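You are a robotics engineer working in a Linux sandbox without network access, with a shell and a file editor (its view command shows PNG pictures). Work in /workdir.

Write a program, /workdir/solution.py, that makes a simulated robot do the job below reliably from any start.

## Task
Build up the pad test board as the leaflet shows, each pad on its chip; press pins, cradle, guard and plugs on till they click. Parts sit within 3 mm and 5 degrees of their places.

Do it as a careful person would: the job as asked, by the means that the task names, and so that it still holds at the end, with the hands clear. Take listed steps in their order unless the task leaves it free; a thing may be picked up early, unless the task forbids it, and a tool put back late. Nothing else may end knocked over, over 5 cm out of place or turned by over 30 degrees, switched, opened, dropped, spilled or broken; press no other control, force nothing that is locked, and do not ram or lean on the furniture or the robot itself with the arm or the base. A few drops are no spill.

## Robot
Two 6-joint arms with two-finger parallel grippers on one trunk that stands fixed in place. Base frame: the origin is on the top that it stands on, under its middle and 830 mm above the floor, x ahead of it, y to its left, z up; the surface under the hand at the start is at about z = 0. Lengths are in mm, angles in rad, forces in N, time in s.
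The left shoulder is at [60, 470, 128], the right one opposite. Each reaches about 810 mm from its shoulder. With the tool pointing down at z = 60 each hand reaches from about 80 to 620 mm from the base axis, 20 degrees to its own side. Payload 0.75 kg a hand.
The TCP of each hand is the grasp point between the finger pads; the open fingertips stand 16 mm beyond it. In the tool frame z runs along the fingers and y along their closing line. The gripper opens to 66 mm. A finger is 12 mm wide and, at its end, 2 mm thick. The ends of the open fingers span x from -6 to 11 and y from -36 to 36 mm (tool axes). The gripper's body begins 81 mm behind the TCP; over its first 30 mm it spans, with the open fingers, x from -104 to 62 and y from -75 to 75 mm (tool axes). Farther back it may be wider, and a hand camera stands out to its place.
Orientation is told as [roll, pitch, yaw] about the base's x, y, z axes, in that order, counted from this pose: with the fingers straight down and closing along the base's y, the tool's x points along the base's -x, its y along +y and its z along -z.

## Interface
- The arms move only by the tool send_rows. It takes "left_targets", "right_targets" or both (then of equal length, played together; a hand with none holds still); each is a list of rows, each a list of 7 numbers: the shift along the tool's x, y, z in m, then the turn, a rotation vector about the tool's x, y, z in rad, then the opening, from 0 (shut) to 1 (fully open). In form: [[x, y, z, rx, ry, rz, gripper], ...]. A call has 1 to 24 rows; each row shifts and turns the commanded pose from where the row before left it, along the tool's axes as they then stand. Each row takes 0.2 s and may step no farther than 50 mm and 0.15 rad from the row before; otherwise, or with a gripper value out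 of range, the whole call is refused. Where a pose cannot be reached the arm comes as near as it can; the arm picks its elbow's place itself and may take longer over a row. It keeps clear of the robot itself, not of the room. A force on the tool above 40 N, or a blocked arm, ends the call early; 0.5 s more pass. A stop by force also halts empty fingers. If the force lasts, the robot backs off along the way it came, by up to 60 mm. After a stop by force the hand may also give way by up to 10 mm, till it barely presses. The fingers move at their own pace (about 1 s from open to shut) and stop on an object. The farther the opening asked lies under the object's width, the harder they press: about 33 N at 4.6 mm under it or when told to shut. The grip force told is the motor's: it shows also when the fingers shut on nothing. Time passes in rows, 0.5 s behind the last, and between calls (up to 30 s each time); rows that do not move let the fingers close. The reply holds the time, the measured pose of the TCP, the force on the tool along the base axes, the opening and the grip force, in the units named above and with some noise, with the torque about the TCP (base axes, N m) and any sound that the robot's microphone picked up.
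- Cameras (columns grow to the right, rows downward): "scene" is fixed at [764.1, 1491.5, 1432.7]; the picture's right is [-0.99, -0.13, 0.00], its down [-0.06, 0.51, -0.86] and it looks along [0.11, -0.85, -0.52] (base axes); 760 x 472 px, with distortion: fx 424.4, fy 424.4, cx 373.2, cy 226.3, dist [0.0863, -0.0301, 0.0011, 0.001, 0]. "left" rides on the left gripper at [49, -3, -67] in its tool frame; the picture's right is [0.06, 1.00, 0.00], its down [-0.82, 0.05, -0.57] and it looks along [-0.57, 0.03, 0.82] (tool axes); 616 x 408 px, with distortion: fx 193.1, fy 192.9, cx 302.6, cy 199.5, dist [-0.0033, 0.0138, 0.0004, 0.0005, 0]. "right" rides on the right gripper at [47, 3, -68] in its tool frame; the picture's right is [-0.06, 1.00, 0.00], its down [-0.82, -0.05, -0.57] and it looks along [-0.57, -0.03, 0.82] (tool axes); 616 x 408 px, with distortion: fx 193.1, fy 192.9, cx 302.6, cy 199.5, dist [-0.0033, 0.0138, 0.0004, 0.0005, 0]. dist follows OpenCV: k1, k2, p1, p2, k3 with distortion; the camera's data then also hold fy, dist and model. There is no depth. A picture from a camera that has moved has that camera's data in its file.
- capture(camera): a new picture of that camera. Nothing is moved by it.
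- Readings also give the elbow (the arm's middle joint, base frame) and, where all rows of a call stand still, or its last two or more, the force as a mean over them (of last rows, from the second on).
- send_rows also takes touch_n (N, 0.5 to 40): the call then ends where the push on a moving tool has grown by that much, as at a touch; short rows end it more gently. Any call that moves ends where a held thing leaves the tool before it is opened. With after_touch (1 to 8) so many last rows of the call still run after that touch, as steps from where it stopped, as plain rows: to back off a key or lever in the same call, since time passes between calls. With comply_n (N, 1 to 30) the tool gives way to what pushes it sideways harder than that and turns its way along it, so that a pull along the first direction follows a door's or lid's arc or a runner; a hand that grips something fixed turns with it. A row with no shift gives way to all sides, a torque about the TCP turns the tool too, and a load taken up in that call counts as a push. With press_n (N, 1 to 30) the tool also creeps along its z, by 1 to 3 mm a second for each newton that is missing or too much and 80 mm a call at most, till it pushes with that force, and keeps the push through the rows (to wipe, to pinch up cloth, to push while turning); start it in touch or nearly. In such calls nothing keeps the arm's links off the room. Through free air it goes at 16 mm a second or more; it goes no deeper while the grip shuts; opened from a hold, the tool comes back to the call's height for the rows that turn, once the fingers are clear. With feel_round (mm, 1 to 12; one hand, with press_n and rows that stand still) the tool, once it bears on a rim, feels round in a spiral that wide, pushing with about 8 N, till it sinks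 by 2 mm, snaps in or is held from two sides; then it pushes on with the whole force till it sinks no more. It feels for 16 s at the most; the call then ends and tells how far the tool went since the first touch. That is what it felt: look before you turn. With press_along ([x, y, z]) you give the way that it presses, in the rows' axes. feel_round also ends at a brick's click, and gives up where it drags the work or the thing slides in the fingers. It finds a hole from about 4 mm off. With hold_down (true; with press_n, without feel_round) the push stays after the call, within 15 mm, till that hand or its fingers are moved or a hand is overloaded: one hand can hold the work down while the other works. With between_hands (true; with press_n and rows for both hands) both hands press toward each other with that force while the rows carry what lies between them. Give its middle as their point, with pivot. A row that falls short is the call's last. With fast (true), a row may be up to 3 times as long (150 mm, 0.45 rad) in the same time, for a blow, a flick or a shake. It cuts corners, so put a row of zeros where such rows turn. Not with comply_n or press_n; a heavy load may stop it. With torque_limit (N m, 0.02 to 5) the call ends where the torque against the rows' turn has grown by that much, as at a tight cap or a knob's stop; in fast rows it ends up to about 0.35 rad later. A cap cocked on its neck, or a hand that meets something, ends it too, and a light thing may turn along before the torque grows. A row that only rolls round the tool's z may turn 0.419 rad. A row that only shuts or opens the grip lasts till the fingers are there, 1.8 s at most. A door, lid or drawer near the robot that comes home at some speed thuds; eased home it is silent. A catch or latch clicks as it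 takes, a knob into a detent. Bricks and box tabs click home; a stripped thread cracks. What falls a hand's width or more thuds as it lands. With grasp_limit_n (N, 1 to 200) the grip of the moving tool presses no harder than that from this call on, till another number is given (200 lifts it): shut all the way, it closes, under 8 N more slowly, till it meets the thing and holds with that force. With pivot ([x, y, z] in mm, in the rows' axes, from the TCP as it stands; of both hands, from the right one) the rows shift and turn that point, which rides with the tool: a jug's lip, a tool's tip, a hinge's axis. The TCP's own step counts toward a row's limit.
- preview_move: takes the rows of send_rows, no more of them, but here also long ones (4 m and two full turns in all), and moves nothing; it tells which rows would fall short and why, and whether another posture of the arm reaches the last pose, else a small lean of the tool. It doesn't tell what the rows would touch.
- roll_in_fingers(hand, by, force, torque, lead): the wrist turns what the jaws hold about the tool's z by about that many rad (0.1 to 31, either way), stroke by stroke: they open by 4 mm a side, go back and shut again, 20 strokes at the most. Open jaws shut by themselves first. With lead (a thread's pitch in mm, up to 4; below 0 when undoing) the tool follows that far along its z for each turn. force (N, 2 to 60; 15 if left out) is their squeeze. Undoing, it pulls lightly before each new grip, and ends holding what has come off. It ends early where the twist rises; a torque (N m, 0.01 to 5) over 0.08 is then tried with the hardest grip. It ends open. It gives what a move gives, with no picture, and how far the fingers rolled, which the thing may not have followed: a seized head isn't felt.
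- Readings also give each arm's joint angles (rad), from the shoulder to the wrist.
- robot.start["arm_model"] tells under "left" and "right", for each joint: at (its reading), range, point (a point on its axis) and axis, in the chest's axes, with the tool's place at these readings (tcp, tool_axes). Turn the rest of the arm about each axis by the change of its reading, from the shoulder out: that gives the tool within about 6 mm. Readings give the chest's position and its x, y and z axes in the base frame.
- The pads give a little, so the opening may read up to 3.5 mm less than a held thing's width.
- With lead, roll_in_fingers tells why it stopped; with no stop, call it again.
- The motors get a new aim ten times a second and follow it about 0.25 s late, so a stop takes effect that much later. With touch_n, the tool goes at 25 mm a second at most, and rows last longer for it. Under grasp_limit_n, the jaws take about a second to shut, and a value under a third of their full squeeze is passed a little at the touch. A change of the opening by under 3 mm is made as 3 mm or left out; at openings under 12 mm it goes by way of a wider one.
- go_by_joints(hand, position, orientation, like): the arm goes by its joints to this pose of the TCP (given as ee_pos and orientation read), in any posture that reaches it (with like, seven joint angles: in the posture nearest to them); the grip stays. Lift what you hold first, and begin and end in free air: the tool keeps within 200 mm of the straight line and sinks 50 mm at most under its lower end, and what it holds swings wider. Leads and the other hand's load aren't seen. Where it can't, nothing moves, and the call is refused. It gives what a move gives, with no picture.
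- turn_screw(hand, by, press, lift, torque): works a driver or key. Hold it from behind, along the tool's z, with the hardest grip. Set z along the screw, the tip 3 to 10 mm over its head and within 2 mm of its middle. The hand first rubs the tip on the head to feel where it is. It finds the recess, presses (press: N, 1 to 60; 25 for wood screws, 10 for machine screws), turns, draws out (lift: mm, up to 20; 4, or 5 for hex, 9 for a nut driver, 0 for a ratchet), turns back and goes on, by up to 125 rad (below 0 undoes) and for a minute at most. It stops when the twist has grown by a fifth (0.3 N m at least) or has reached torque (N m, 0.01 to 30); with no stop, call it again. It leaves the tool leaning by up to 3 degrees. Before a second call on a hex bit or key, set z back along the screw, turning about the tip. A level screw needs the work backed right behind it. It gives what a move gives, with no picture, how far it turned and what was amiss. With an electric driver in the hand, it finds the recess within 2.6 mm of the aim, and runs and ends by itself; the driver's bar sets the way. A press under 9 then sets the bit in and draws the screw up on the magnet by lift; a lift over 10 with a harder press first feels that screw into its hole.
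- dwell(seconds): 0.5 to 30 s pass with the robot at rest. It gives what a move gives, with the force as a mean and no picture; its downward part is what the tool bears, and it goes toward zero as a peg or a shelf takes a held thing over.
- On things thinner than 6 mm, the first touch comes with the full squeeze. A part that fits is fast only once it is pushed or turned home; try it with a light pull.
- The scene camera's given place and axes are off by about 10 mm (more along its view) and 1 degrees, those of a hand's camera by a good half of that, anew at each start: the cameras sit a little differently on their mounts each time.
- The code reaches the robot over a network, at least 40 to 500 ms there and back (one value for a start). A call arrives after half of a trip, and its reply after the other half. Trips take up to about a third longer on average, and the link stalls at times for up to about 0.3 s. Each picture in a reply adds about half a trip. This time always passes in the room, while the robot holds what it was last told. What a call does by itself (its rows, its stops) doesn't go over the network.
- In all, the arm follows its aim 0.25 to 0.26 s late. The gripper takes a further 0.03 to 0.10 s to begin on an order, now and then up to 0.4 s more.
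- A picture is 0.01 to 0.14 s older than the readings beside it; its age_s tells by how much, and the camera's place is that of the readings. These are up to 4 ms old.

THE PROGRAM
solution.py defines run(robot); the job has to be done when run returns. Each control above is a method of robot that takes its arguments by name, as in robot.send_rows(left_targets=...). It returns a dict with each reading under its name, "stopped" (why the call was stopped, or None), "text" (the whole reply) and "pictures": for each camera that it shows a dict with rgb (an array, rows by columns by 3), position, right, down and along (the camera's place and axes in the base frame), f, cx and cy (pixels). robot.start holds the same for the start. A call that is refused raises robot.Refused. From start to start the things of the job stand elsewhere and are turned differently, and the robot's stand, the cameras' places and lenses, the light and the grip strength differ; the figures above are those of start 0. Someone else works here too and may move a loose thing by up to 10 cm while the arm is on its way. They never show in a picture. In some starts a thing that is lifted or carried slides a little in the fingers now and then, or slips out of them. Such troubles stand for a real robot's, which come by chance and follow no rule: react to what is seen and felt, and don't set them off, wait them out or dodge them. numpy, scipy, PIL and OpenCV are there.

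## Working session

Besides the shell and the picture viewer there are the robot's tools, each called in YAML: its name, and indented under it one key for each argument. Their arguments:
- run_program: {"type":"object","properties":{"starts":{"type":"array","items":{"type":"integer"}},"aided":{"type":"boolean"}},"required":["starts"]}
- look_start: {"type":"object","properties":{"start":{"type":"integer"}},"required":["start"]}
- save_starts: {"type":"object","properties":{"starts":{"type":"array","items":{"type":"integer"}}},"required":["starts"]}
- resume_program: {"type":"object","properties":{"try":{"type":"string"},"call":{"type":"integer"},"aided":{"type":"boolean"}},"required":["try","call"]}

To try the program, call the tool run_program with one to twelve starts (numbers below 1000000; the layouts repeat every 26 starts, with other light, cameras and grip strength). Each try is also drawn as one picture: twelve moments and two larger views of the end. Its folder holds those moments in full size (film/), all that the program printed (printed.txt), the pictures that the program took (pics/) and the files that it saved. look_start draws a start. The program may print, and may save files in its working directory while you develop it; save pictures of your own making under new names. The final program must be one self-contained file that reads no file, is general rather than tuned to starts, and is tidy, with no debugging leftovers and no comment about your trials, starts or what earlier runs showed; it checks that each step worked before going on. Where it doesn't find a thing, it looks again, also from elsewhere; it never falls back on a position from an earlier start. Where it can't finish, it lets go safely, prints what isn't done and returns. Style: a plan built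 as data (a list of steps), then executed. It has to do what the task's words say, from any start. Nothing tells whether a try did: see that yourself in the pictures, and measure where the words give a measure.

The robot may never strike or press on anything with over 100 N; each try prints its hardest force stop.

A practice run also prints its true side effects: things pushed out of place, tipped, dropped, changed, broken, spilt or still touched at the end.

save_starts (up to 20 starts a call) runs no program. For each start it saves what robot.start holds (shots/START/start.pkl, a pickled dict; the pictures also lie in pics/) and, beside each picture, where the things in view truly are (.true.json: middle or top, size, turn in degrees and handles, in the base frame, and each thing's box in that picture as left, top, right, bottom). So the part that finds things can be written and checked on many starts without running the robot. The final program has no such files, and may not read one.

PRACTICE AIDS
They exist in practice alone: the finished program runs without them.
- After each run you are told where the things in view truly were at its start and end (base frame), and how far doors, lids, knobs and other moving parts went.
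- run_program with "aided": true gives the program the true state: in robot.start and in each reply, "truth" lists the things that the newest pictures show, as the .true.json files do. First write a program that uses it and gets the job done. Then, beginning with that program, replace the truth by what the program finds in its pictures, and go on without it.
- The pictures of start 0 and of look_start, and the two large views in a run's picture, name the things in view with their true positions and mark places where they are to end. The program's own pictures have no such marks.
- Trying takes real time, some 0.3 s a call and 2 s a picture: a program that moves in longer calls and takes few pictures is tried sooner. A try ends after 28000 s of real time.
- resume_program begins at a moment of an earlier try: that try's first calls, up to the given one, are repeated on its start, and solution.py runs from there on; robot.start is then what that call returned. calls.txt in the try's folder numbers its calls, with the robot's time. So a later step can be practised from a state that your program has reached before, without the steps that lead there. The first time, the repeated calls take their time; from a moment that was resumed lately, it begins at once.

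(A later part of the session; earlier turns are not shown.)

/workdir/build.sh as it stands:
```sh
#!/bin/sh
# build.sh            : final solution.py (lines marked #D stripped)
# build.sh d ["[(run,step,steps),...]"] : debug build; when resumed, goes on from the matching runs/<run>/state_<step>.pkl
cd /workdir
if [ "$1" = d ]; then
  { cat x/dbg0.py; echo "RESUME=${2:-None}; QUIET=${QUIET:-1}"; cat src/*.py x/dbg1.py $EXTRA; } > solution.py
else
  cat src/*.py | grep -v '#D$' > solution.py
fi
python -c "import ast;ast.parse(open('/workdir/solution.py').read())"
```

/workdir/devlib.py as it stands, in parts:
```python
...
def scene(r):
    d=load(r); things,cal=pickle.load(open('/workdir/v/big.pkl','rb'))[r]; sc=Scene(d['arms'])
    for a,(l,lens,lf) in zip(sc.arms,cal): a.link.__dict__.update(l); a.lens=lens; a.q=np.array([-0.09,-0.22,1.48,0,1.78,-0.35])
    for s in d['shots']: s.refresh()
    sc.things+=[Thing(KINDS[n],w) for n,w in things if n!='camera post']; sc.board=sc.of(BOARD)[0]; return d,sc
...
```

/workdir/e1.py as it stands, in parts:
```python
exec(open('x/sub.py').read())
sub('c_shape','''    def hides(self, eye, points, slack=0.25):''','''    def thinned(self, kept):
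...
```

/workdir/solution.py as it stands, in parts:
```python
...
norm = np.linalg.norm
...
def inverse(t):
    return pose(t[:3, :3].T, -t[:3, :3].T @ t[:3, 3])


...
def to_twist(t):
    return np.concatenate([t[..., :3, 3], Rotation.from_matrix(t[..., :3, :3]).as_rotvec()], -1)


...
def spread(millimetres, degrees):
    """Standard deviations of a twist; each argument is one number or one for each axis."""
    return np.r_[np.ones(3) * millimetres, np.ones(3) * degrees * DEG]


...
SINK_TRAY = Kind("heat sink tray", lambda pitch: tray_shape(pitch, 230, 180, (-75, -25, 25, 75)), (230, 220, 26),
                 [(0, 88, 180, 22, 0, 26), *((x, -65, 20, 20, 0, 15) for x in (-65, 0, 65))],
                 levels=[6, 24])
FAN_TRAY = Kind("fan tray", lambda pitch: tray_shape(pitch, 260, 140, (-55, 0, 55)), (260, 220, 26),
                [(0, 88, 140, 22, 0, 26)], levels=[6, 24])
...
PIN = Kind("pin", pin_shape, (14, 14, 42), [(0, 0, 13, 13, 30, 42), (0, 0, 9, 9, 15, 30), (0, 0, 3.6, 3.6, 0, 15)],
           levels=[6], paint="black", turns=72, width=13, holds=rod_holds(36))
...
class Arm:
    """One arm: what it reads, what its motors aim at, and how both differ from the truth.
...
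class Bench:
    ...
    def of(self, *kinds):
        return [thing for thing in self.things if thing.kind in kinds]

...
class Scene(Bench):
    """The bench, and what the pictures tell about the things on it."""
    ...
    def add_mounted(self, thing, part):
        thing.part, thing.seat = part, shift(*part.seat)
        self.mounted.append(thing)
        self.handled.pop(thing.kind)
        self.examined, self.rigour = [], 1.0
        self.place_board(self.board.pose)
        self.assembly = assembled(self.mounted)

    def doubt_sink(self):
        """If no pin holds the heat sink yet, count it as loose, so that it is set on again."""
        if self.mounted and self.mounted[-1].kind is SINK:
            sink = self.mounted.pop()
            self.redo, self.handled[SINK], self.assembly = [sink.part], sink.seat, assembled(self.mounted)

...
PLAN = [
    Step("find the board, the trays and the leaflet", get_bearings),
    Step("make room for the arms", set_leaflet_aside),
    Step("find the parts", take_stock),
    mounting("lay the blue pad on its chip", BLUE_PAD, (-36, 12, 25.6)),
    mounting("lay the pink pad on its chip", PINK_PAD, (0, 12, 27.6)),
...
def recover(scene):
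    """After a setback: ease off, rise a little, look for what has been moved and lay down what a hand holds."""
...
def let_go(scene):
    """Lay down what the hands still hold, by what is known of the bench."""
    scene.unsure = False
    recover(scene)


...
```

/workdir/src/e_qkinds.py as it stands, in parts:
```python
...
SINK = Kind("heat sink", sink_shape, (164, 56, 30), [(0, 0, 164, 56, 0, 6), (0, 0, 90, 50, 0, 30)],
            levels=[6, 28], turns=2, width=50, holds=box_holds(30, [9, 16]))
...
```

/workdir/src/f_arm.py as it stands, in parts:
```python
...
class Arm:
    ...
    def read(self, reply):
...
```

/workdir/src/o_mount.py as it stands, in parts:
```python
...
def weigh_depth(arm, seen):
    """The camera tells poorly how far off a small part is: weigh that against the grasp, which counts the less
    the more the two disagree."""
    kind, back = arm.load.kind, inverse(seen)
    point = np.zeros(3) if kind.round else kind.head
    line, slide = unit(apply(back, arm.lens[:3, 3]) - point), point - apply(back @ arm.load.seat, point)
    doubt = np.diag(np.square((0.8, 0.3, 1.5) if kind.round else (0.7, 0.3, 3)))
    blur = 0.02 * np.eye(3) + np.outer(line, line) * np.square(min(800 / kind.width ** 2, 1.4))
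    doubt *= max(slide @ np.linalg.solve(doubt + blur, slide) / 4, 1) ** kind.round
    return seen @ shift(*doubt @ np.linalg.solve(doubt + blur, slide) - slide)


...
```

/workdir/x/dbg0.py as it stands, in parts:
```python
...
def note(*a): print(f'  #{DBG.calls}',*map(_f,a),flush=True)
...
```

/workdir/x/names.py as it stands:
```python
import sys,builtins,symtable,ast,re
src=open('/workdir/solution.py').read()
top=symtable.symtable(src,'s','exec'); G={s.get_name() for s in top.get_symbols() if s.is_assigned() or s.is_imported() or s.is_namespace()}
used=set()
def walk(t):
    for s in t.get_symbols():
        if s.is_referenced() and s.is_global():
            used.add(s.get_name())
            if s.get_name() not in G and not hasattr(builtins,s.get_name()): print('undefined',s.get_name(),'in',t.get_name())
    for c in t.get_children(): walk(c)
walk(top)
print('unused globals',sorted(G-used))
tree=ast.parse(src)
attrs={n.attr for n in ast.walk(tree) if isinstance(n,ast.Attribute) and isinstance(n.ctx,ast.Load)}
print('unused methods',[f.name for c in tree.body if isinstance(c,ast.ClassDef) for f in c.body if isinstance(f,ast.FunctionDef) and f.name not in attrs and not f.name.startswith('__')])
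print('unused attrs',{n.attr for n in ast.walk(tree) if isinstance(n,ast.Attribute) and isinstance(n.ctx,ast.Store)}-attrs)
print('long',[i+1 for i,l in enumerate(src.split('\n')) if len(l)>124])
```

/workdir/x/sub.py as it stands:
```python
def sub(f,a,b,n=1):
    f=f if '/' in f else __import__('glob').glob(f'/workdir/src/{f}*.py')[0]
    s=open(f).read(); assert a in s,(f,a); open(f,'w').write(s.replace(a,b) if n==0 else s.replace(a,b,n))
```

```bash
cd /workdir; cat src/f_arm.py; cat src/m_survey.py
```

```text
# ---------------------------------------------------------------- arm control

OPEN = 66.0
STIFFNESS = np.array([160, 220, 250, 55, 115, 15]) * 1000
# How far a small step of each joint may miss (rad) when it goes on the way it went, and when it turns back.
SCATTER_ON = np.array([0.3, 0.7, 0.5, 1.2, 0.9, 1.5]) / 1000
SCATTER_BACK = np.array([0.6, 4.0, 1.5, 2.0, 1.5, 2.5]) / 1000


class Setback(Exception):
    """Something went wrong; its text tells what."""


def play(q):
    """How far each joint's aim has to lead it before its friction lets it move."""
    lean = max(np.sin(q[1]), -0.4)
    return np.array([2.5, 16.5 + 12 * lean, 5 - 2 * lean, 2, 2.8, 3]) / 1000


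def sag(q):
    """Where each joint's aim lies from the joint when it just bears the arm's weight."""
    return np.array([0, -15 - 23 * max(np.sin(q[1]), -0.4), -9, 0, 0, 0]) / 1000


class Arm:
    """One arm: what it reads, what its motors aim at, and how both differ from the truth.

    clicks counts the parts that were heard to click home, less those that popped loose; pops tells where."""

    def __init__(self, robot, name):
        self.robot, self.name = robot, name
        self.told = Linkage(robot.start["arm_model"][name], robot.start["chest position"])
        self.link, self.width, self.load = copy.copy(self.told), OPEN, None
        self.clicks, self.pops, self.failures = 0, [], []
        self.mount = inverse(self.read(robot.start)) @ camera_pose(robot.start["pictures"][name])
        self.lens, self.aim, self.strain = self.mount, self.q + sag(self.q), np.zeros(6)

    def read(self, reply):
        orientation = Rotation.from_euler("xyz", reply[self.name + "_orientation"]).as_matrix()
        tool = pose(orientation @ DOWNWARD, reply[self.name + "_ee_pos"])
        self.q = self.told.solve(tool)[0]
        self.opening = reply[self.name + "_opening"]
        self.force = np.array(reply[self.name + "_ft_force"])
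        self.reply = reply
        sounds = reply["text"].partition("heard:")[2].partition("\n")[0]
        self.clicks += sounds.count("snap") + sounds.count("click") - sounds.count("pop")
        self.pops += [apply(tool, FINGERTIP)] * sounds.count("pop")
        heard(self, reply)  #D
        return tool

    @property
    def tool(self):
        return self.link.forward(self.q)

    @property
    def lead(self):
        """How far each joint's aim lies ahead of it, against friction or against what the tool touches."""
        return self.aim - self.q - sag(self.q)

    @property
    def has_load(self):
        return self.opening > max(self.load.girth - 4, 1)

    @property
    def astray(self):
        """Whether the arm has got into another posture than the one that the tool's pose is taken to mean."""
        return np.abs(np.array(self.reply[self.name + "_joint angles"])[JOINTS] - self.q).max() > 0.3

    def unwind(self, q):
        """Go by the joints to a posture, from any other."""
        tool = self.told.forward(q)
        orientation = Rotation.from_matrix(tool[:3, :3] @ DOWNWARD).as_euler("xyz")
        self.read(self.robot.go_by_joints(hand=self.name, position=tool[:3, 3].tolist(),
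                                          orientation=orientation.tolist(), like=np.insert(q, 2, 0).tolist()))
        self.aim = self.q + sag(self.q)

    def send(self, aims, rest=1, **options):
        """Take the motors' aim through these joint angles, then rest; False if it was cut short."""
        steps = []
        for aim in aims:
            for count in itertools.count(1):
                poses = self.told.forward(np.linspace(self.aim, aim, count + 1))
                moves = np.array([to_twist(inverse(a) @ b) for a, b in zip(poses, poses[1:])])
                if norm(moves[:, :3], axis=1).max() < 48 and norm(moves[:, 3:], axis=1).max() < 0.145:
                    break
            steps.extend(moves)
            self.aim = aim
        rows = [[*(step[:3] / 1000).tolist(), *step[3:].tolist(), float(self.width / OPEN)]
                for step in steps + [np.zeros(6)] * rest]
        for first in range(0, len(rows), 24):
            self.read(self.robot.send_rows(**{self.name + "_targets": rows[first:first + 24]}, **options))
            if self.reply["stopped"] or "out of reach" in self.reply["text"]:
                self.aim = self.q + (0 if self.reply["stopped"] else sag(self.q))
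                return False
        return True

    def follow(self, path, rest=1, **options):
        """Go through joint angles, leading each joint by its play."""
        path, lead, aims = np.vstack([self.q, path]), self.lead, []
        for before, after in zip(path, path[1:]):
            lead = np.where(np.abs(after - before) > 3e-4, np.sign(after - before) * play(after), 0.6 * lead)
            aims.append(after + sag(after) + lead)
        if not self.send(aims, rest, **options):
            return False
        if np.abs(path[-1] - path[0]).max() > 0.1:
            self.aim = self.q + sag(self.q) + 0.7 * lead
        return True

    def line(self, target, pace=25.0):
        """Move the tool straight to a pose, by pace mm a row."""
        return self.follow(self.link.solve(between(self.tool, target, pace))[0])

    def error(self, target, point):
        """How far a point of the tool lies from its place at the target pose."""
        return apply(self.tool, point) - apply(target, point)

    def creep(self, target, point, span, leeway=0, push=None):
        """One small step that is likeliest to bring a point of the tool, and what lies span mm beside it, to its
        place at the target pose, give or take leeway mm. Joints that would only add scatter stay.

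        With push, the point also leans down with that force; without, it is taken to move freely."""
        levers, axes = self.link.levers(self.q, apply(self.tool, point))
        tolerance = spread(np.array((0.15, 0.15, 0.3)) + leeway, (0.6, 0.6, 0.15 / span / DEG))
        matrix = np.hstack([levers, axes]).T / tolerance[:, None]
        error = np.r_[-self.error(target, point), to_twist(target @ inverse(self.tool))[3:]] / tolerance
        used = np.array(list(itertools.product((0, 1), repeat=6)))
        steps = np.linalg.pinv(matrix * used[:, None]) @ error
        scatter = used * np.where(steps * self.lead > 0, SCATTER_ON, SCATTER_BACK) * norm(matrix, axis=0)
        step = steps[(np.square(steps @ matrix.T - error) + np.square(scatter)).sum(1).argmin()]
        if np.abs(step).max() > 0.4 or self.told.extent(self.q + step).max() > 1:
            raise Setback(f"the {self.name} arm can't reach there")
        moving, limit = np.abs(step) > 3e-4, play(self.q)
        lead = np.where(moving, np.sign(step) * limit, 0.6 * np.clip(self.lead - self.strain, -limit, limit))
        self.strain = -(push or 0) * levers[:, 2] / STIFFNESS
        if not self.send([self.q + 0.9 * step + sag(self.q) + lead + self.strain]):
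            return False
        if push is None:
            self.aim = self.aim + 0.5 * moving * (lead - self.lead)
        return True

    def settle(self, target, point, span=8, across=0.3, tries=9):
        """Glide down to a pose in ever shorter steps, till a point of the tool is within across mm of its place."""
        for _ in range(tries):
            error, rotation = self.error(target, point), to_twist(target @ inverse(self.tool))[3:]
            trace(self, "settle", error, rotation / DEG, 1000 * self.lead, self.force)  #D
            if abs(error[2]) < max(across, 0.8) and np.hypot(norm(error[:2]), span * rotation[2]) < across:
                return True
            height = max(error[2] / 2 - 1, 0)
            if self.force[2] > 15 or not self.creep(shift(z=height) @ target, point, span, 0.2 * height):
                break
        return False

    def lower(self, target, point, force, until, span=8, stride=2.0):
        """Go straight down till a point of the tool is until mm above its place at the target pose, till something
        clicks, or till it leans with that force on what holds it up; gives the height that is left."""
        clicks, push, height = self.clicks, max(self.force[2] - 12, 0), self.error(target, point)[2]
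        for _ in range(40):
            if height < until + 0.3 or self.clicks > clicks or self.force[2] > force or push > force + 6:
                break
            before, down = height, min(stride, height - until + 0.5)
            moved = self.creep(shift(z=height - down) @ target, point, span, push=push)
            height = self.error(target, point)[2]
            trace(self, "lower", self.error(target, point), to_twist(target @ inverse(self.tool))[3:] / DEG, push, self.force)  #D
            push = max(push + 3.5 * np.clip(1 - 1.5 * (before - height) / down, -1, 1), 0)
            if not moved:
                break
        return height

    def relax(self):
        """Stop leaning on what lies under the tool."""
        if self.force[2] > 8:
            upward = np.sign(self.link.levers(self.q, self.tool[:3, 3])[0][:, 2]) * (0, 1, 1, 0, 1, 0)
            self.send(np.linspace(self.aim, self.q + sag(self.q) + 0.3 * upward * play(self.q), 3)[1:])
        self.strain = np.zeros(6)

    def grip(self, width, **options):
        self.width = np.clip(width, 0, OPEN)
        return self.send([], **options)

    def look(self):
        self.read(self.robot.dwell(seconds=0.5))
        return Shot(self.robot.capture(camera=self.name)["pictures"][self.name], self)


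# ---------------------------------------------------------------- getting the bearings

def overlook(scene):
    """Pictures of the whole bench from both hands, whose cameras are placed on the way."""
    for arm in scene.arms:
        arm.follow(np.linspace(arm.q, at_height(arm.link, arm.q, max(320, arm.tool[2, 3])), 6)[1:], 0)
    for arm in scene.arms:
        sweep(arm, lookout(arm, *LOOKOUTS[0]))
    shots = []
    for arm in scene.arms:
        placed = False
        for place in LOOKOUTS:
            sweep(arm, lookout(arm, *place))
            shots.append(arm.look())
            if not placed:
                arm.grip(20)
                placed = find_lens(arm, [shots[-1], arm.look()])
                arm.grip(OPEN)
        sweep(arm, lookout(arm, *LOOKOUTS[0]))
        if not placed:
            raise Setback(f"the {arm.name} camera doesn't show the fingers")
    for shot in shots:
        shot.refresh()
    return shots


def get_bearings(scene):
    """Find the board, the trays and the leaflet, and learn how each arm differs from its readings."""
    scene.overview += overlook(scene)
    scene.find_board(scene.overview)
    if not scene.board:
        raise Setback("the board isn't to be seen")
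    scene.calibrate(scene.overview, (8,))
    scene.find_furniture(scene.overview)
    for arm in scene.arms:
        for distance in np.linspace(340, 230, 8):
            scene.overview += look_at(scene, arm, scene.board.centre, distance, [scene.board], anyhow=True)
        park(scene, arm)
    scene.find_board(scene.overview)
    scene.calibrate(scene.overview, (8, 3))
    scene.find_furniture(scene.overview)
    for kind in (SINK_TRAY, FAN_TRAY, LEAFLET):
        if not scene.of(kind):
            raise Setback(f"the {kind.name} isn't to be seen")


# ---------------------------------------------------------------- the leaflet

LEAFLET_EDGE = shift(0, 57, 264) @ turn("x", -30.3 * DEG) @ shift(z=-12) @ pose(DOWNWARD)
LEAFLET_HOLDS = [LEAFLET_EDGE @ turn("y", tilt * DEG) @ turn("z", flip) for tilt in (0, 20, -20) for flip in (0, np.pi)]
# How high the leaflet may be carried, and how far its middle keeps from the turret's axis: standing and lifted.
LEAFLET_LIFTS, STANDING_OFF, LIFTED_OFF = (55, 85, 115), 218, 234


def find_leaflet(scene, arm):
    """Look at the leaflet from above and note where it stands; False if it isn't near where it was."""
    leaflet, = scene.of(LEAFLET)
    shots = []
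    for x in (-170, 170, 0):
        shots += look_at(scene, arm, apply(leaflet.pose, (x, 20, 200)), 260, [leaflet])
    scene.screen(shots, leaflet)
    fit = best_fit(shots, LEAFLET, [leaflet.pose], spread((25, 25, 0.01), (0.01, 0.01, 6)), scene.rng, 8, 40, 0.5)
    note("leaflet", fit.score, fit.count, to_twist(inverse(leaflet.pose) @ fit.pose) / spread(1, 1))  #D
    found = fit.score > 0.25 and paper_share(shots, fit.pose) > 0.6
    if found:
        leaflet.pose = flat(*fit.pose[:2, 3], 0, heading(fit.pose))
    return found


def off_turret(arm, where, distance):
    """The leaflet's pose, moved forward till the arm's turret is at least that far behind its middle."""
    return where @ shift(y=min(apply(inverse(where), arm.link.stand[:3, 3])[1] - distance, 0))


def leaflet_way(scene, arm, goal):
    """The least gap, and the leaflet's poses, on its best way round the arm's turret to above goal."""
    leaflet, = scene.of(LEAFLET)
    axis = shift(*arm.link.stand[:2, 3])
    ways = []
    for lift, inward in itertools.product(LEAFLET_LIFTS, (0, 15, 30, 45, -15, 100)):
        start, end = (shift(z=lift) @ off_turret(arm, where, LIFTED_OFF) for where in (leaflet.pose, goal))
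        swing = np.diff([np.arctan2(*(where[:2, 3] - axis[:2, 3])[::-1]) for where in (start, end)])[0]
        drawn = off_turret(arm, shift(*inward * unit(axis[:2, 3] - start[:2, 3])) @ start, LIFTED_OFF)
        round_ = [axis @ turn("z", angle) @ inverse(axis) @ drawn
                  for angle in np.linspace(0, swing, int(abs(swing) / 0.05) + 2)]
        way = np.vstack([[start], between(start, drawn, 12), round_, between(round_[-1], end, 12)])
        skin = LEAFLET.skin @ np.swapaxes(way[:, :3, :3], 1, 2) + way[:, None, :3, 3]
        ways.append((min(gaps(thing.kind.solids, thing.pose, skin, np.zeros(skin.shape[1]))[3:-2].min(initial=25)
                         for thing in scene.of(POST, SIGN) + scene.mounted), way))
    return max(ways, key=lambda pair: pair[0] - 0.05 * pair[1][0, 2, 3])


def leaflet_hold(arm, poses):
    """The hold that keeps the joints off their ends and the wrist off the turret's axis through these poses."""
    def strain(hold):
        q = arm.link.solve(np.vstack([poses @ hold, poses @ hold @ shift(z=-70)]))[0]
        wrist = norm(arm.link.chain(q)[1][:, :2] - arm.link.stand[:2, 3], axis=1).min()
        return max(arm.told.extent(q).max(), 1.15 - wrist / 150, 0.75)

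    return min(LEAFLET_HOLDS, key=strain)


def stand_leaflet(arm, hold, spot):
    """Lower the held leaflet onto a spot, or a little farther forward where something is in the way."""
    for _ in range(3):
        if (arm.line(shift(z=26) @ off_turret(arm, spot, LIFTED_OFF) @ hold, 4)
                and arm.line(shift(z=12) @ spot @ hold, 4)):
            break
        spot = off_turret(arm, spot, LIFTED_OFF) @ shift(y=-12)
    arm.lower(spot @ hold, FINGERTIP, 8, -3, stride=3)
    arm.relax()


def clear_of_post(scene, arm, goal):
    """A pose for the leaflet that is hardly off goal, and keeps off the arm's turret and off what stands near."""
    def merit(offset):
        skin = apply(off_turret(arm, goal @ shift(*offset), STANDING_OFF), LEAFLET.skin)
        return min(25, *(thing.gap(skin) for thing in scene.of(POST, SIGN))) - 0.3 * norm(offset)

    return off_turret(arm, goal @ shift(*max(itertools.product((0, -12, 12), (0, -10)), key=merit)), STANDING_OFF)


def carry_leaflet(scene, arm, goal):
    """Take the leaflet by its top edge and stand it at goal."""
    leaflet, = scene.of(LEAFLET)
    goal = clear_of_post(scene, arm, goal)
    make_way(scene, arm)
    for _ in range(4):
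        if not find_leaflet(scene, arm):
            scene.things.remove(leaflet)
            shots = [look_from(arm, place) for place in OUTER_LOOKOUTS + LOOKOUTS[:6]]
            scene.pick_out(shots, PlanView(shots, (-500, -1000), (700, 1000), 5, scene), LEAFLET, 14)
            leaflet, = scene.of(LEAFLET) or [leaflet]
            scene.things = [thing for thing in scene.things if thing is not leaflet] + [leaflet]
            continue
        miss = to_twist(inverse(goal) @ leaflet.pose)
        if norm(miss[:3]) < 22 and norm(miss[3:]) < 8 * DEG:
            return park(scene, arm)
        gap, way = leaflet_way(scene, arm, goal)
        hold = leaflet_hold(arm, np.vstack([[leaflet.pose], way, [goal]]))
        note("way", gap, apply(inverse(leaflet.pose), arm.link.stand[:3, 3]), arm.link.solve(leaflet.pose @ hold)[0])  #D
        arm.grip(OPEN)
        go(scene, arm, arm.link.solve(leaflet.pose @ hold @ shift(z=-70))[0])
        if arm.line(leaflet.pose @ hold, 6):
            arm.settle(leaflet.pose @ hold, FINGERTIP, across=2, tries=3)
            arm.grip(0)
            note("gripped", arm.opening, arm.force)  #D
            carried = (arm.opening > 1 and arm.line(shift(z=25 - way[0, 2, 3]) @ way[0] @ hold, 5)
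                       and arm.line(way[0] @ hold, 5) and arm.follow(arm.link.solve(way @ hold)[0]))
            reached = arm.tool @ inverse(hold)
            leaflet.pose = goal if carried else flat(*reached[:2, 3], 0, heading(reached))
            if arm.opening > 1:
                stand_leaflet(arm, hold, leaflet.pose)
            note("set", arm.opening, arm.force, arm.tool[:3, 3] - (goal @ hold)[:3, 3])  #D
            arm.grip(OPEN)
        arm.line(arm.tool @ shift(z=-70), 15)
    raise Setback("the leaflet doesn't stand where it should")


def look_from(arm, place):
    arm.follow(np.linspace(arm.q, at_height(arm.link, arm.q, max(310, arm.tool[2, 3])), 6)[1:], 0)
    sweep(arm, lookout(arm, *place))
    return arm.look()


def set_leaflet_aside(scene):
    """If the leaflet stands between an arm and the parts, stand it on the bare top beside that arm."""
    leaflet, = scene.of(LEAFLET)
    home = leaflet.pose if scene.leaflet_home is None else scene.leaflet_home
    arm = scene.nearest_arm(home[:3, 3])
    axis = shift(*arm.link.stand[:2, 3])
    if norm(home[:2, 3] - axis[:2, 3]) > 400:
        return
    make_way(scene, arm)
    shots = [look_from(arm, place) for place in OUTER_LOOKOUTS]
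    plan = PlanView(shots, axis[:2, 3] - 750, axis[:2, 3] + 750, 5, scene)
    scene.note_signs(plan)
    for clutter, swing in itertools.product((0.015, 0.04), (125, 135, 115, 145, 105)):
        goal = axis @ turn("z", -arm.link.side * swing * DEG) @ inverse(axis) @ off_turret(arm, home, LIFTED_OFF)
        note("aside", swing, plan.clutter(LEAFLET, goal), leaflet_way(scene, arm, goal)[0])  #D
        if plan.clutter(LEAFLET, goal) < clutter and leaflet_way(scene, arm, goal)[0] > 0:
            scene.leaflet_home = home
            return carry_leaflet(scene, arm, goal)
    park(scene, arm)


def put_leaflet_back(scene):
    if scene.leaflet_home is not None:
        carry_leaflet(scene, scene.nearest_arm(scene.leaflet_home[:3, 3]), scene.leaflet_home)
        scene.leaflet_home = None
```

```bash
cd /workdir; cat > x/e73.py <<'E'
exec(open('x/sub.py').read())
sub('o_mount',"/ 4, 1) ** kind.round","/ 4, 1) ** (kind.round or kind is SINK)")
E
python x/e73.py; grep -n "redo\|board_lost" src/*.py smoke.py; cat smoke.py | head -80; cat src/n_stock.py
```

```text
src/j_scene.py:89:        self.board, self.board_lost, self.assembly, self.mounted, self.redo = None, False, BOARD, [], []
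src/j_scene.py:128:            self.redo, self.handled[SINK], self.assembly = [sink.part], sink.seat, assembled(self.mounted)
src/n_stock.py:110:    if scene.board_lost:
src/n_stock.py:111:        scene.board_lost = False
src/o_mount.py:248:        scene.unsure = scene.board_lost = True
src/o_mount.py:425:    while scene.redo:
src/o_mount.py:426:        fit_on(scene, scene.redo[0])
src/o_mount.py:427:        scene.redo.pop(0)
# offline smoke test: python smoke.py <run>: stock from the run's comb shots, then one mount of some kinds with a fake robot
from devlib import *
import devlib,re,sys
_s=open('p8.py').read(); exec(_s[_s.index('def stock_shots'):_s.index('ZS=')])
run=sys.argv[1]; sc=state(run,'3'); S=stock_shots(run,sc); sc.calibrate(S,(3,))
sc.__dict__={**Scene(sc.arms).__dict__,**sc.__dict__}; sc.assembly=copy.copy(BOARD); KEEP=os.environ.get('KEEP')
for a in sc.arms: a.pops=[]
if not KEEP: sc.things=[t for t in sc.things if not t.kind.holds]
class Fake:
    def __init__(s,arm): s.a=arm
def send(self,aims,rest=1,**o):
    for a in aims:
        self.aim=a; e=a-sag(a)-self.q; self.q=self.q+np.sign(e)*np.maximum(np.abs(e)-play(a),0)
    self.opening=self.width if self.width>0 else devlib.W-.6; self.force=np.zeros(3); return True
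def look(self):
    s=copy.copy(best_shots(S,apply(self.tool,FINGERTIP)*(1,1,0),1)[0]); return s
Arm.send=send; Arm.look=look
t=time.time(); note_parts(sc,S,[g.centre for g in sc.of(SINK_TRAY,FAN_TRAY,BOARD)],270,tuple(STOCK)); print('stock',time.time()-t,[t.kind.name for t in sc.things])
for k in map(int,sys.argv[2:]):
    st=PLAN[k]; devlib.W=st.details[0].kind.width
    try: st.action(sc,*st.details); print('done',k)
    except Setback as e: print('setback',k,e); [setattr(a,'load',None) for a in sc.arms]
import resource; print('MB',resource.getrusage(0).ru_maxrss//1000)


# ---------------------------------------------------------------- taking stock

# The loose parts, those that are plainest to see first.
STOCK = {SINK: 1, CRADLE: 1, GUARD: 1, FAN: 2, BLUE_PAD: 1, YELLOW_PAD: 1, PINK_PAD: 1,
         RED_PLUG: 1, ORANGE_PLUG: 1, PIN: 4, WHITE_PLUG: 1}
SURE, LIKELY = 0.62, 0.42


def comb(scene, points, distance):
    """Pictures of many places, each taken by the nearer arm."""
    shots = []
    for arm in scene.arms:
        own = [point for point in points if scene.nearest_arm(point) is arm]
        if own:
            make_way(scene, arm)
        while own:
            point = own.pop(norm(np.array(own) - arm.tool[:3, 3], axis=1).argmin())
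            shots += look_at(scene, arm, point, distance)
    return shots


def best_shots(shots, point, count=3):
    """The pictures that show a place from nearest and most steeply."""
    def worth(shot):
        line = shot.camera[:3, 3] - point
        framed = shot.shows(shot.project(point + lattice((-25, 25, 3), (-25, 25, 3), (0, 0, 1)))).mean()
        return framed ** 2 * line[2] ** 2 / norm(line) ** 3.5

    return sorted(shots, key=worth)[-count:]


def look_closely(scene, arm, kind, point):
    make_way(scene, arm)
    shots = look_at(scene, arm, point, 105 + max(kind.size) / 2)
    return shots and shots + look_aside(scene, arm, 25)


def freshest(scene, kind, found):
    """The scored poses, each counting the less the more often its place has been examined in vain."""
    return [(score * 0.7 ** sum(norm(apply(where, kind.middle) - place) < 20 for place in scene.examined), where)
            for score, where in found]


def note_parts(scene, shots, centres, reach, kinds):
    """Add the missing parts that the pictures show around some places, with a closer look where in doubt."""
    plans = [PlanView(shots, centre[:2] - reach, centre[:2] + reach, 2, scene) for centre in centres]
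    for kind in kinds:
        missing = STOCK[kind] - len(scene.of(kind))
        if missing <= 0:
            continue
        hints = [each for plan in plans for each in plan.suggest(kind, scene.things, 40, 20)
                 if kind in scene.handled or not scene.on_board(kind, each[1])]
        hints = distinct(freshest(scene, kind, hints), [kind.middle], 20, 2 * missing + (14 if kind.round else 2))
        hints += [(0, where) for where in scene.likely_places(kind)]
        found = []
        for _, where in hints:
            point = apply(where, kind.middle)
            if sum(merit > SURE and not scene.taken(kind, place) for merit, place in found) < missing:
                found += freshest(scene, kind, scene.recognise(best_shots(shots, point), kind, point, 6))
                found = distinct(found, [kind.head], 0.8 * kind.width, missing + 4)
        note(kind.name, np.array([merit for merit, _ in found]))  #D
        checked = []
        for merit, where in found:
            point, enough = apply(where, kind.middle), sum(each[0] > SURE for each in checked) >= missing
            if enough or merit < 0.1 * scene.rigour or scene.taken(kind, where):
                continue
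            if merit < SURE and (close := look_closely(scene, scene.nearest_arm(point), kind, point)):
                checked += [(score * coil_bonus(close, kind, place), place)
                            for score, place in scene.recognise(close, kind, point, 10)[:1]]
                scene.examined.append(point)
                note(" closer", point, checked and checked[-1][0])  #D
                checked and keep(close, kind, checked[-1][1])  #D
            else:
                checked.append((merit, where))
            checked = distinct(checked, [kind.head], 0.8 * kind.width, missing + 4)
        for merit, where in checked:
            if merit > LIKELY * scene.rigour and len(scene.of(kind)) < STOCK[kind] and not scene.taken(kind, where):
                scene.things.append(Thing(kind, where))
                check_truth(scene.things[-1])  #D


def take_stock(scene, kinds=tuple(STOCK), reach=270):
    """Go over the trays, the board and the top around them, and note where the parts lie."""
    grounds = scene.of(SINK_TRAY, FAN_TRAY, BOARD)
    points = [apply(tray.pose, point) for tray in grounds
              for point in lattice((60 - reach, reach - 60, 4), (80 - reach, reach - 80, 4), (10, 10, 1))
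              if tray is not scene.board]
    shots = comb(scene, points + [scene.board.centre], 200)
    if scene.overview:
        scene.calibrate(scene.overview + shots, (3,))
        scene.overview = []
    note_parts(scene, shots, [ground.centre for ground in grounds], reach, kinds)


def find_furniture_again(scene):
    """Overlook the bench with the empty hands, after the board or a tray has been moved."""
    shots, trays = [], {tray: tray.pose for tray in scene.of(SINK_TRAY, FAN_TRAY)}
    for arm in scene.arms:
        make_way(scene, arm)
        for q in [] if arm.load else [lookout(arm, *place) for place in LOOKOUTS]:
            if scene.route(arm, q) is not None:
                go(scene, arm, q)
                shots.append(arm.look())
    found = [scene.find_again(shots, thing) for thing in (scene.board, *trays)]
    scene.unsure = not all(found)
    if not found[0]:
        raise Setback("the board isn't to be seen")
    if scene.board_lost:
        scene.board_lost = False
        scene.doubt_sink()
    if any(norm(to_twist(inverse(before) @ tray.pose) / spread(8, 3)) > 1 for tray, before in trays.items()):
        scene.things = [thing for thing in scene.things if not thing.kind.holds or thing in scene.mounted]
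        take_stock(scene)


def find(scene, kind):
    """The loose parts of a kind; where none is known, they are looked for, first where the last one was lost."""
    if not scene.loose(kind) and scene.last_seen is not None:
        points = scene.last_seen * (1, 1, 0) + lattice((-65, 65, 2), (-65, 65, 2), (15, 15, 1))
        note_parts(scene, comb(scene, [*points, points.mean(0)], 190), [scene.last_seen], 150, [kind])
    scene.last_seen = None
    if not scene.loose(kind):
        take_stock(scene, [kind], scene.rng.uniform(260, 330))
    if not scene.loose(kind):
        scene.misses, scene.rigour = scene.misses[1:], 0.88 * scene.rigour
        raise Setback(f"no {kind.name} is to be seen")
    return scene.loose(kind)
```

```bash
cd /workdir; sed -n 1,270p src/j_scene.py
```

```text
# ---------------------------------------------------------------- finding things

WORKSPACE, SURROUNDINGS = [(-80, -620), (900, 620)], [(-250, -780), (920, 780)]


def paper_share(shots, where):
    """How much of the leaflet's sheet, if it stood there, is brighter than most of each picture."""
    spots = lattice((-190, 190, 7), (0.1, 0.9, 5))
    spots = apply(where, np.c_[spots[:, 0], 153 * spots[:, 1] - 96, 262 * spots[:, 1] + 2])
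    bright = []
    for shot in shots:
        pixels = shot.project(spots)
        values = shot.colours(pixels).mean(1)[shot.shows(pixels)]
        bright.extend(values > np.median(shot.smooth[::8, ::8].mean(2)[shot.free[::8, ::8]]))
    return np.mean(bright or 0)


def paint_seen(shots, kind, where):
    """How well the pictures show a part's paint at each group of its spots, and at none of its foils.

    The foils of a plug lie around it, and count only where they are seen past it."""
    def levels(groups, past):
        for points in groups:
            values = []
            for shot in shots:
                eye, pixels = apply(inverse(where), shot.camera[:3, 3]), shot.project(apply(where, points))
                seen = shot.shows(pixels) & ~(past & kind.shape.hides(eye, 2 * points - eye, -1))
                values.extend(colour_match(kind.paint, shot.colours(pixels)[None])[0][seen])
            yield from [np.mean(values)] if values else []

    if not kind.paint:
        return 1.0
    spots, foils = list(levels(kind.spots, False)), list(levels(kind.foils, kind in PLUGS))
    return min(spots) - max(foils, default=0) if spots and (foils or not kind.foils) else 0.0


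def ripple(shots, where, low, high):
    """How much the pictures' brightness changes along a stretch of a rod, on a log scale."""
    heights = np.arange(low, high, 0.6)
    points = apply(where, lattice((-1.5, 1.5, 2), (-1.5, 1.5, 2), (heights[0], heights[-1], len(heights))))
    changes = [np.abs(np.gradient(np.log(shot.colours(pixels).mean(1) + 8).reshape(4, -1), axis=1)).mean()
               for shot in shots for pixels in [shot.project(points)] if shot.shows(pixels).all()]
    return np.log(np.mean(changes or 0.02) + 0.005)


def coil_bonus(shots, kind, where):
    """A factor, from 1 to 1.5, for how plainly close pictures show the regular coils of a lying pin's spring."""
    if kind is not PIN or not is_lying(kind, where):
        return 1
    heights = np.arange(16, 31, 0.4)
    window, wave = np.hanning(len(heights)), np.exp(2j * np.pi * heights / COIL_PITCH)
    wave = 2 * window * (wave - np.average(wave, weights=window)) / window.sum()
    points = apply(where, np.outer(heights, UP)) + np.outer(range(-2, 3), unit(np.cross(where[:3, 2], UP)))[:, None]
    depths = [np.abs(np.log(shot.colours(pixels).mean(-1) + 8) @ wave).mean()
              for shot in shots for pixels in [shot.project(points)] if shot.shows(pixels).all()]
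    return 1 + 0.5 * ramp(np.mean(depths or 0), 0.04, 0.09)


def likeness(shots, kind, where):
    """How far, from 0 to 1, the surface of a part at this pose looks as it should; a pin is known by its spring."""
    if kind in PLUGS:
        turns = kind.turns[:36:9] if where[2, 2] < -0.9 and kind.paint != "white" else kind.turns[:1]
        return ramp(min(paint_seen(shots, kind, each) for each in where @ turns), -0.3, 0.5)
    if kind is not PIN:
        return ramp(paint_seen(shots, kind, where), -0.2, 0.33)
    if where[2, 2] > 0.9:
        return 0.85
    coil = ripple(shots, where, 18.5, 28.5) - 0.5 * ripple(shots, where, 32.5, 39.5)
    return ramp(coil + 0.7 * np.clip(paint_seen(shots, kind, where), -1, 1), -2.5, -0.3)


def assembled(mounted):
    """The board with these things on it, as one kind of thing."""
    whole = copy.copy(BOARD)
    for thing in mounted:
        whole.shape = whole.shape.joined(thing.kind.shape, thing.part.seat)
        whole.sketch = whole.sketch.joined(thing.kind.sketch, thing.part.seat)
    return whole


class Scene(Bench):
    """The bench, and what the pictures tell about the things on it."""

    def __init__(self, arms):
        super().__init__(arms, [Thing(POST, np.eye(4))] + [Thing(FOOT, shift(*arm.told.stand[:2, 3])) for arm in arms])
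        self.rng = np.random.default_rng(0)
        self.board, self.board_lost, self.assembly, self.mounted, self.redo = None, False, BOARD, [], []
        self.leaflet_home, self.last_seen, self.overview = None, None, []
        self.handled, self.misses, self.examined, self.rigour, self.unsure = {}, [], [], 1.0, False

    def loose(self, kind):
        return [thing for thing in self.of(kind) if thing not in self.mounted]

    def taken(self, kind, where, but=()):
        """Whether a known part is in the way of one at this pose; large parts may sit over mounted ones."""
        return any(thing.gap(apply(where, kind.head)[None]) < 1
                   for thing in self.things if thing.kind.holds and thing not in but
                   and (kind.round or thing.kind is kind or thing not in self.mounted))

    def on_board(self, kind, where):
        return self.level(apply(where, kind.head), 3 if kind.round else -6) == BOARD.ground

    def likely_places(self, kind):
        """The poses of rods that stand in their rack, and the seat that a part of this kind was on its way to."""
        trays = self.of(SINK_TRAY if kind is PIN else FAN_TRAY) if kind.round else []
        seats = [self.board.pose @ self.handled[kind]] if kind in self.handled else []
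        return [tray.pose @ shift(*hole) for tray in trays for hole in tray.kind.holes] + seats

    def place_board(self, where):
        self.board.pose = where
        for thing in self.mounted:
            thing.pose = where @ thing.seat

    def add_mounted(self, thing, part):
        thing.part, thing.seat = part, shift(*part.seat)
        self.mounted.append(thing)
        self.handled.pop(thing.kind)
        self.examined, self.rigour = [], 1.0
        self.place_board(self.board.pose)
        self.assembly = assembled(self.mounted)

    def doubt_sink(self):
        """If no pin holds the heat sink yet, count it as loose, so that it is set on again."""
        if self.mounted and self.mounted[-1].kind is SINK:
            sink = self.mounted.pop()
            self.redo, self.handled[SINK], self.assembly = [sink.part], sink.seat, assembled(self.mounted)

    def screen(self, shots, *but):
        """Tell the pictures which things stand in the view."""
        for shot in shots:
            shot.blockers = [(thing.kind.shape, thing.pose) for thing in self.things if thing not in but]
        return shots

    def find_board(self, shots):
        """Find the board in pictures whose cameras are only roughly known; True if both arms saw it."""
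        board = Thing(BOARD, None)
        sightings = [sight(shot, board, guesses, 14, self.rng) for shot in shots if (guesses := green_patches(shot))]
        sightings = [each for each in sightings if each]
        if not sightings:
            return False
        poses = np.array([shot.camera @ seen for shot, _, seen, _ in sightings])
        places, headings = poses[:, :2, 3], poses[:, :2, 0]
        agree = (norm(places[:, None] - places, axis=2) < 130) & (headings @ headings.T > 0.8)
        board.pose = poses[agree.sum(1).argmax()]
        sightings = [each for each, good in zip(sightings, agree[agree.sum(1).argmax()]) if good]
        self.things = [thing for thing in self.things if thing is not self.board] + [board]
        self.board = board
        adjust(self.arms, sightings)
        return len({shot.arm for shot, _, _, _ in sightings}) == len(self.arms)

    def calibrate(self, shots, doubts):
        """Refine the arms' models on the board and the trays, which lie within doubt mm of where they seem."""
        for doubt in doubts:
            for shot in shots:
                shot.refresh()
            sightings = [sight(self.screen([shot], thing)[0], thing, [thing.pose], doubt, self.rng)
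                         for thing in self.of(BOARD, SINK_TRAY, FAN_TRAY) for shot in shots
                         if self.share_seen(shot, thing) > 0.4]
            if any(sightings):
                adjust(self.arms, [each for each in sightings if each])
                self.place_board(self.board.pose)
        for shot in shots:
            shot.refresh()

    def share_seen(self, shot, thing):
        """How much of a thing's outline the picture shows from near enough."""
        line = shot.camera[:3, 3] - thing.centre
        if norm(line) > 650 or line[2] < 0.45 * norm(line):
            return 0
        whole = thing.kind.sketch.outline(apply(inverse(thing.pose), shot.camera[:3, 3]))[0]
        return len(self.screen([shot], thing)[0].outline(thing.kind.sketch, thing.pose)[0]) / len(whole)

    def find_furniture(self, shots):
        """Find the leaflet, the trays and the signs."""
        self.things = self.of(POST, FOOT, BOARD)
        self.pick_out(shots, PlanView(shots, *SURROUNDINGS, 5, self), LEAFLET, 14)
        close = PlanView(shots, *WORKSPACE, 3.5, self)
        for kind in (SINK_TRAY, FAN_TRAY):
            self.pick_out(shots, close, kind, 4)
        self.note_signs(PlanView(shots, *SURROUNDINGS, 5, self))

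    def note_signs(self, plan):
        """Add the signs that stand on the bare top, clear of all that is known."""
        for score, where in plan.suggest(SIGN, self.things, 2, 150):
            middle = apply(where, lattice((-50, 50, 3), (0, 0, 1), (5, 5, 1)))
            if score > 0.25 and not self.level(middle, 20).any() and all(each.gap(middle) > 20 for each in self.things):
                self.things.append(Thing(SIGN, where))

    def pick_out(self, shots, plan, kind, count):
        """Add the likeliest of the places for a large thing that stands on the top."""
        sigma, candidates = spread((15, 12, 0.01), (0.01, 0.01, 3)), []
        self.screen(shots)
        for score, where in plan.suggest(kind, (), count, 30):
            if all(norm(where[:2, 3] - thing.pose[:2, 3]) > 130 for thing in self.things):
                for slide in (0, -25, 25):
                    fit = fit_shape(shots, kind.sketch, where @ shift(slide), sigma, (10, 7, 5, 3))
                    paper = paper_share(shots, fit.pose) - 0.7 if kind is LEAFLET else 0
                    candidates.append((fit.score * min(1, fit.count / 100) + score + paper / 2, fit.pose))
        score, where = max(candidates, key=lambda pair: pair[0], default=(0, None))
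        if score > 0.55:
            self.things.append(Thing(kind, where))

    def find_again(self, shots, thing):
        """Note where a tray or the board has been moved to; False if the pictures don't show it."""
        kind = self.assembly if thing is self.board else thing.kind
        sketches = [kind.sketch] + [kind.sketch.thinned(slice(len(BOARD.sketch.points)))] * (kind is not thing.kind)
        old = flat(*thing.pose[:2, 3], 0, heading(thing.pose))
        plan = PlanView(shots, old[:2, 3] - 290, old[:2, 3] + 290, 3, Bench(self.arms, self.of(LEAFLET, SIGN)))
        guesses = [where for _, where in plan.suggest(thing.kind, (), 8, 25, 80) if where[:2, 0] @ old[:2, 0] > 0.3]
        sigma, fits = spread((10, 10, 0.01), (0.01, 0.01, 3)), []
        for shot in shots:
            shot.blockers = [(other.kind.shape, other.pose) for other in self.of(LEAFLET, SIGN)]
        for guess, sketch in itertools.product([old] + guesses, sketches):
            near = [shot for shot in shots if norm(shot.camera[:3, 3] - guess[:3, 3]) < 520] or shots
            fits.append(fit_shape(near, sketch, guess, sigma, (10, 7, 5, 3, 2)))
        fit = max(fits, key=lambda each: each.score * min(1, each.count / 150))
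        note("again", kind.name, np.array([each.score for each in fits]), fit.count, to_twist(inverse(old) @ fit.pose) / spread(1, 1))  #D
        if fit.score < 0.35 or fit.count < 100:
            return False
        thing.pose = flat(*fit.pose[:2, 3], 0, heading(fit.pose))
        self.place_board(self.board.pose)
        return True

    def see_trays(self, shots):
        """Note where close pictures put the trays; False if one isn't where it was."""
        sigma = spread((2, 2, 0.01), (0.01, 0.01, 0.6))
        for tray in self.of(SINK_TRAY, FAN_TRAY):
            if near := [shot for shot in self.screen(shots, tray) if norm(shot.camera[:2, 3] - tray.centre[:2]) < 230]:
                fit = fit_shape(near, tray.kind.shape, tray.pose, sigma, (5, 3, 2, 1.5))
                if fit.count > 100 and fit.score < 0.3:
                    return False
                if fit.count > 100 and fit.score > 0.55:
                    tray.pose = fit.pose
        return True

    def fit_part(self, shots, kind, guess):
        if is_lying(kind, guess):
            sigma = spread((1.2, 1.5, 2.5), (4, 4 if leans(kind, guess) else 0.7, 0.01))
            return best_fit(shots, kind, [guess], sigma, self.rng, 2, 6)
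        return best_fit(shots, kind, [guess], spread(4, (5, 5, 0.01 if kind.round else 5)), self.rng, 2, 12)

    def merit(self, shots, kind, fit):
        """How sure it is, from 0 to 1, that a loose part lies where the fit puts it."""
        points = apply(fit.pose, kind.skin)
        afloat = abs((points[:, 2] - self.level(points)).min()) - 4 * kind.rise
        afloat *= not any(thing.gap(points) < 3 for thing in self.mounted)
        framed = max(shot.shows(shot.project(points)).mean() for shot in shots)
        head = apply(fit.pose, kind.head)
        trust = 0.8 ** sum(norm((head - miss)[:2]) < 8 for miss in self.misses) * 0.9 ** leans(kind, fit.pose)
        trust *= 0.75 * (kind in self.handled) if self.on_board(kind, fit.pose) else 1
        return (trust * fit.score * min(1, fit.count / 30) * ramp(afloat, 30, 5) * ramp(framed, 0.4, 0.85)
                * likeness(shots, kind, fit.pose))

    def recognise(self, shots, kind, around, reach, but=()):
        """The merits and poses, best first, of the parts of a kind that close pictures show around a place."""
        others = [thing for thing in self.things if thing not in but]
        half = reach + max(kind.size) / 2 + 8
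        plan = PlanView(self.screen(shots, *but), around[:2] - half, around[:2] + half, 1 + max(kind.size) / 120, self)
        found = plan.suggest(kind, others, 3 - kind.round, 9, 15, kind.rests[kind.round:])
        if kind.round:
            lying = [each for each in lying_rods(self, shots, kind, around, reach + 14)
                     if not self.taken(kind, each[1], but)]
            found += distinct([each for each in lying if each[0] > 0.55 * lying[0][0]], [np.zeros(3), kind.head], 5, 7)
        guesses = [where for _, where in found]
        guesses += [where for where in self.likely_places(kind) if norm(where[:2, 3] - around[:2]) < half]
        guesses += [thing.pose for thing in but]
        fits = [self.fit_part(shots, kind, guess) for guess in guesses]
        return distinct([(self.merit(shots, kind, fit), fit.pose) for fit in fits], [kind.head], 0.8 * kind.width, 4)
```

save_starts:
  starts: [2866,2876,2852,2802,2782,2787,2803,2828]

```text
shots/2866: start.pkl, pics/000_scene.true.json, pics/000_right.true.json, pics/000_left.true.json
shots/2876: start.pkl, pics/000_scene.true.json, pics/000_right.true.json, pics/000_left.true.json
shots/2852: start.pkl, pics/000_scene.true.json, pics/000_right.true.json, pics/000_left.true.json
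shots/2802: start.pkl, pics/000_scene.true.json, pics/000_right.true.json, pics/000_left.true.json
shots/2782: start.pkl, pics/000_scene.true.json, pics/000_right.true.json, pics/000_left.true.json
shots/2787: start.pkl, pics/000_scene.true.json, pics/000_right.true.json, pics/000_left.true.json
shots/2803: start.pkl, pics/000_scene.true.json, pics/000_right.true.json, pics/000_left.true.json
start 2828: the simulator could not run this start; take another
```

```bash
cd /workdir; cat > x/e74.py <<'E'
exec(open('x/sub.py').read())
sub('n_stock','''    shots, trays = [], {tray: tray.pose for tray in scene.of(SINK_TRAY, FAN_TRAY)}
''','''    shots, before = [], {thing: thing.pose for thing in (scene.board, *scene.of(SINK_TRAY, FAN_TRAY))}
''')
sub('n_stock','''for thing in (scene.board, *trays)]''','''for thing in before]''')
sub('n_stock','''    if scene.board_lost:
        scene.board_lost = False
        scene.doubt_sink()
    if any(norm(to_twist(inverse(before) @ tray.pose) / spread(8, 3)) > 1 for tray, before in trays.items()):
''','''    moved = [norm(to_twist(inverse(where) @ thing.pose) / spread(8, 3)) > 1 for thing, where in before.items()]
    if scene.board_lost and not moved[0]:
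        scene.doubt_sink()
    scene.board_lost = False
    if any(moved[1:]):
''')
E
python x/e74.py; ./build.sh d && cat > x/smoke2.py <<'E'
import sys; sys.argv=['smoke.py','050_start20','3','6']
exec(open('smoke.py').read())
import traceback
for label,f in (('ffa',lambda:(setattr(sc,'board_lost',True),setattr(sc,'unsure',True),recover(sc))),('mount7',lambda:PLAN[7].action(sc,*PLAN[7].details)),('letgo',lambda:let_go(sc))):
    try: f(); print('ok',label,sc.redo,sc.board_lost)
    except Setback as e: print('setback',label,e); [setattr(a,'load',None) for a in sc.arms]
E
(KEEP=1 timeout 200 python smoke.py 050_start20 3 6 7 16 2>&1 | grep -i "done\|setback\|Trace\|Error\|stock\|MB" > v/s1.txt) & (PYTHONPATH=. KEEP=1 timeout 200 python x/smoke2.py 2>&1 | grep -i "done\|setback\|Trace\|Error\|stock\|MB\|^ok\|again" > v/s2.txt) ; wait; cat v/s1.txt v/s2.txt; ./build.sh; python x/names.py; grep -n '.\{121,\}' solution.py
```

```text
stock 0.0011925697326660156 ['camera post', "robot's foot", "robot's foot", 'board', 'sign', 'leaflet', 'heat sink tray', 'fan tray', 'heat sink', 'cradle', 'guard', 'fan', 'fan', 'blue pad', 'yellow pad', 'pink pad', 'red plug', 'orange plug', 'pin', 'pin', 'pin', 'pin', 'white plug']
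setback 3 the blue pad doesn't sit right
setback 6 the heat sink doesn't sit right
setback 7 the pin doesn't sit right
setback 16 the white plug doesn't show clearly
MB 302
Traceback (most recent call last):
ModuleNotFoundError: No module named 'cv2'
unused globals ['LEAFLET_EDGE', 'run']
unused methods []
unused attrs set()
long []
```

```bash
cd /workdir; ./build.sh d; cp x/smoke2.py smoke2.py; KEEP=1 timeout 150 python smoke2.py 2>&1 | grep -i -A3 "Trace\|^done\|^setback\|Error\|^ok\|again" | cut -c1-200 | tail -30; ./build.sh; grep -c "note(" solution.py; python -c "import ast;ast.parse(open('solution.py').read())"
```

```text
setback 3 the blue pad doesn't sit right
  #0 move heat sink Move left 0.50 True
  #0 approach heat sink [0.69]
  #0 then Move 0.50 True
--
setback 6 the heat sink doesn't sit right
MB 286
Traceback (most recent call last):
  File "/workdir/smoke2.py", line 5, in <module>
    try: f(); print('ok',label,sc.redo,sc.board_lost)
         ~^^
--
AttributeError: 'NoneType' object has no attribute 'go_by_joints'
0
```

```bash
cd /workdir; ./build.sh d; cat > smoke2.py <<'E'
import sys; sys.argv=['smoke.py','050_start20']
exec(open('smoke.py').read())
Arm.astray=False
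sink=sc.of(SINK)[0]; sc.handled[SINK]=np.eye(4); sc.add_mounted(sink,PLAN[6].details[0]); devlib.W=PIN.width
Scene.find_again=(lambda f:lambda self,shots,thing:f(self,S,thing))(Scene.find_again)
for label,f in (('ffa',lambda:(setattr(sc,'board_lost',True),setattr(sc,'unsure',True),recover(sc))),('mount7',lambda:PLAN[7].action(sc,*PLAN[7].details)),('letgo',lambda:let_go(sc))):
    try: f(); print('ok',label,[p.kind.name for p in sc.redo],sc.board_lost)
    except Setback as e: print('setback',label,e); [setattr(a,'load',None) for a in sc.arms]
E
KEEP=1 timeout 150 python smoke2.py 2>&1 | grep -i -A1 "Trace\|^done\|^setback\|Error\|^ok\|again" | cut -c1-200 | tail -30; ./build.sh; grep -c "note(" solution.py
```

```text
  #0 again board [0.44 0.69 0.44 0.69 0.24 0.36 0.26 0.4] 4548 [-0 -0.05 -0 -0 0 -0.04]
  #0 again heat sink tray [0.83 0.83 0.43 0.39 0.32 0.35] 3978 [0.02 0.03 -0 0 0.01 -0.03]
  #0 again fan tray [0.75 0.75 0.37 0.43 0.37] 1796 [0.1 0.03 -0 -0 -0.01 -0]
ok ffa ['heat sink'] False
  #0 move heat sink Move left 0.00 True
--
setback mount7 the heat sink isn't where it was
ok letgo ['heat sink'] False
0
```

```bash
cd /workdir; cp solution.py old/solution_074.py; cp -r src old/src_074; md5sum solution.py; wc solution.py
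```

```text
c1388787aa3afd0609562c0ea73a2ede  solution.py
  2793  17861 140091 solution.py
```

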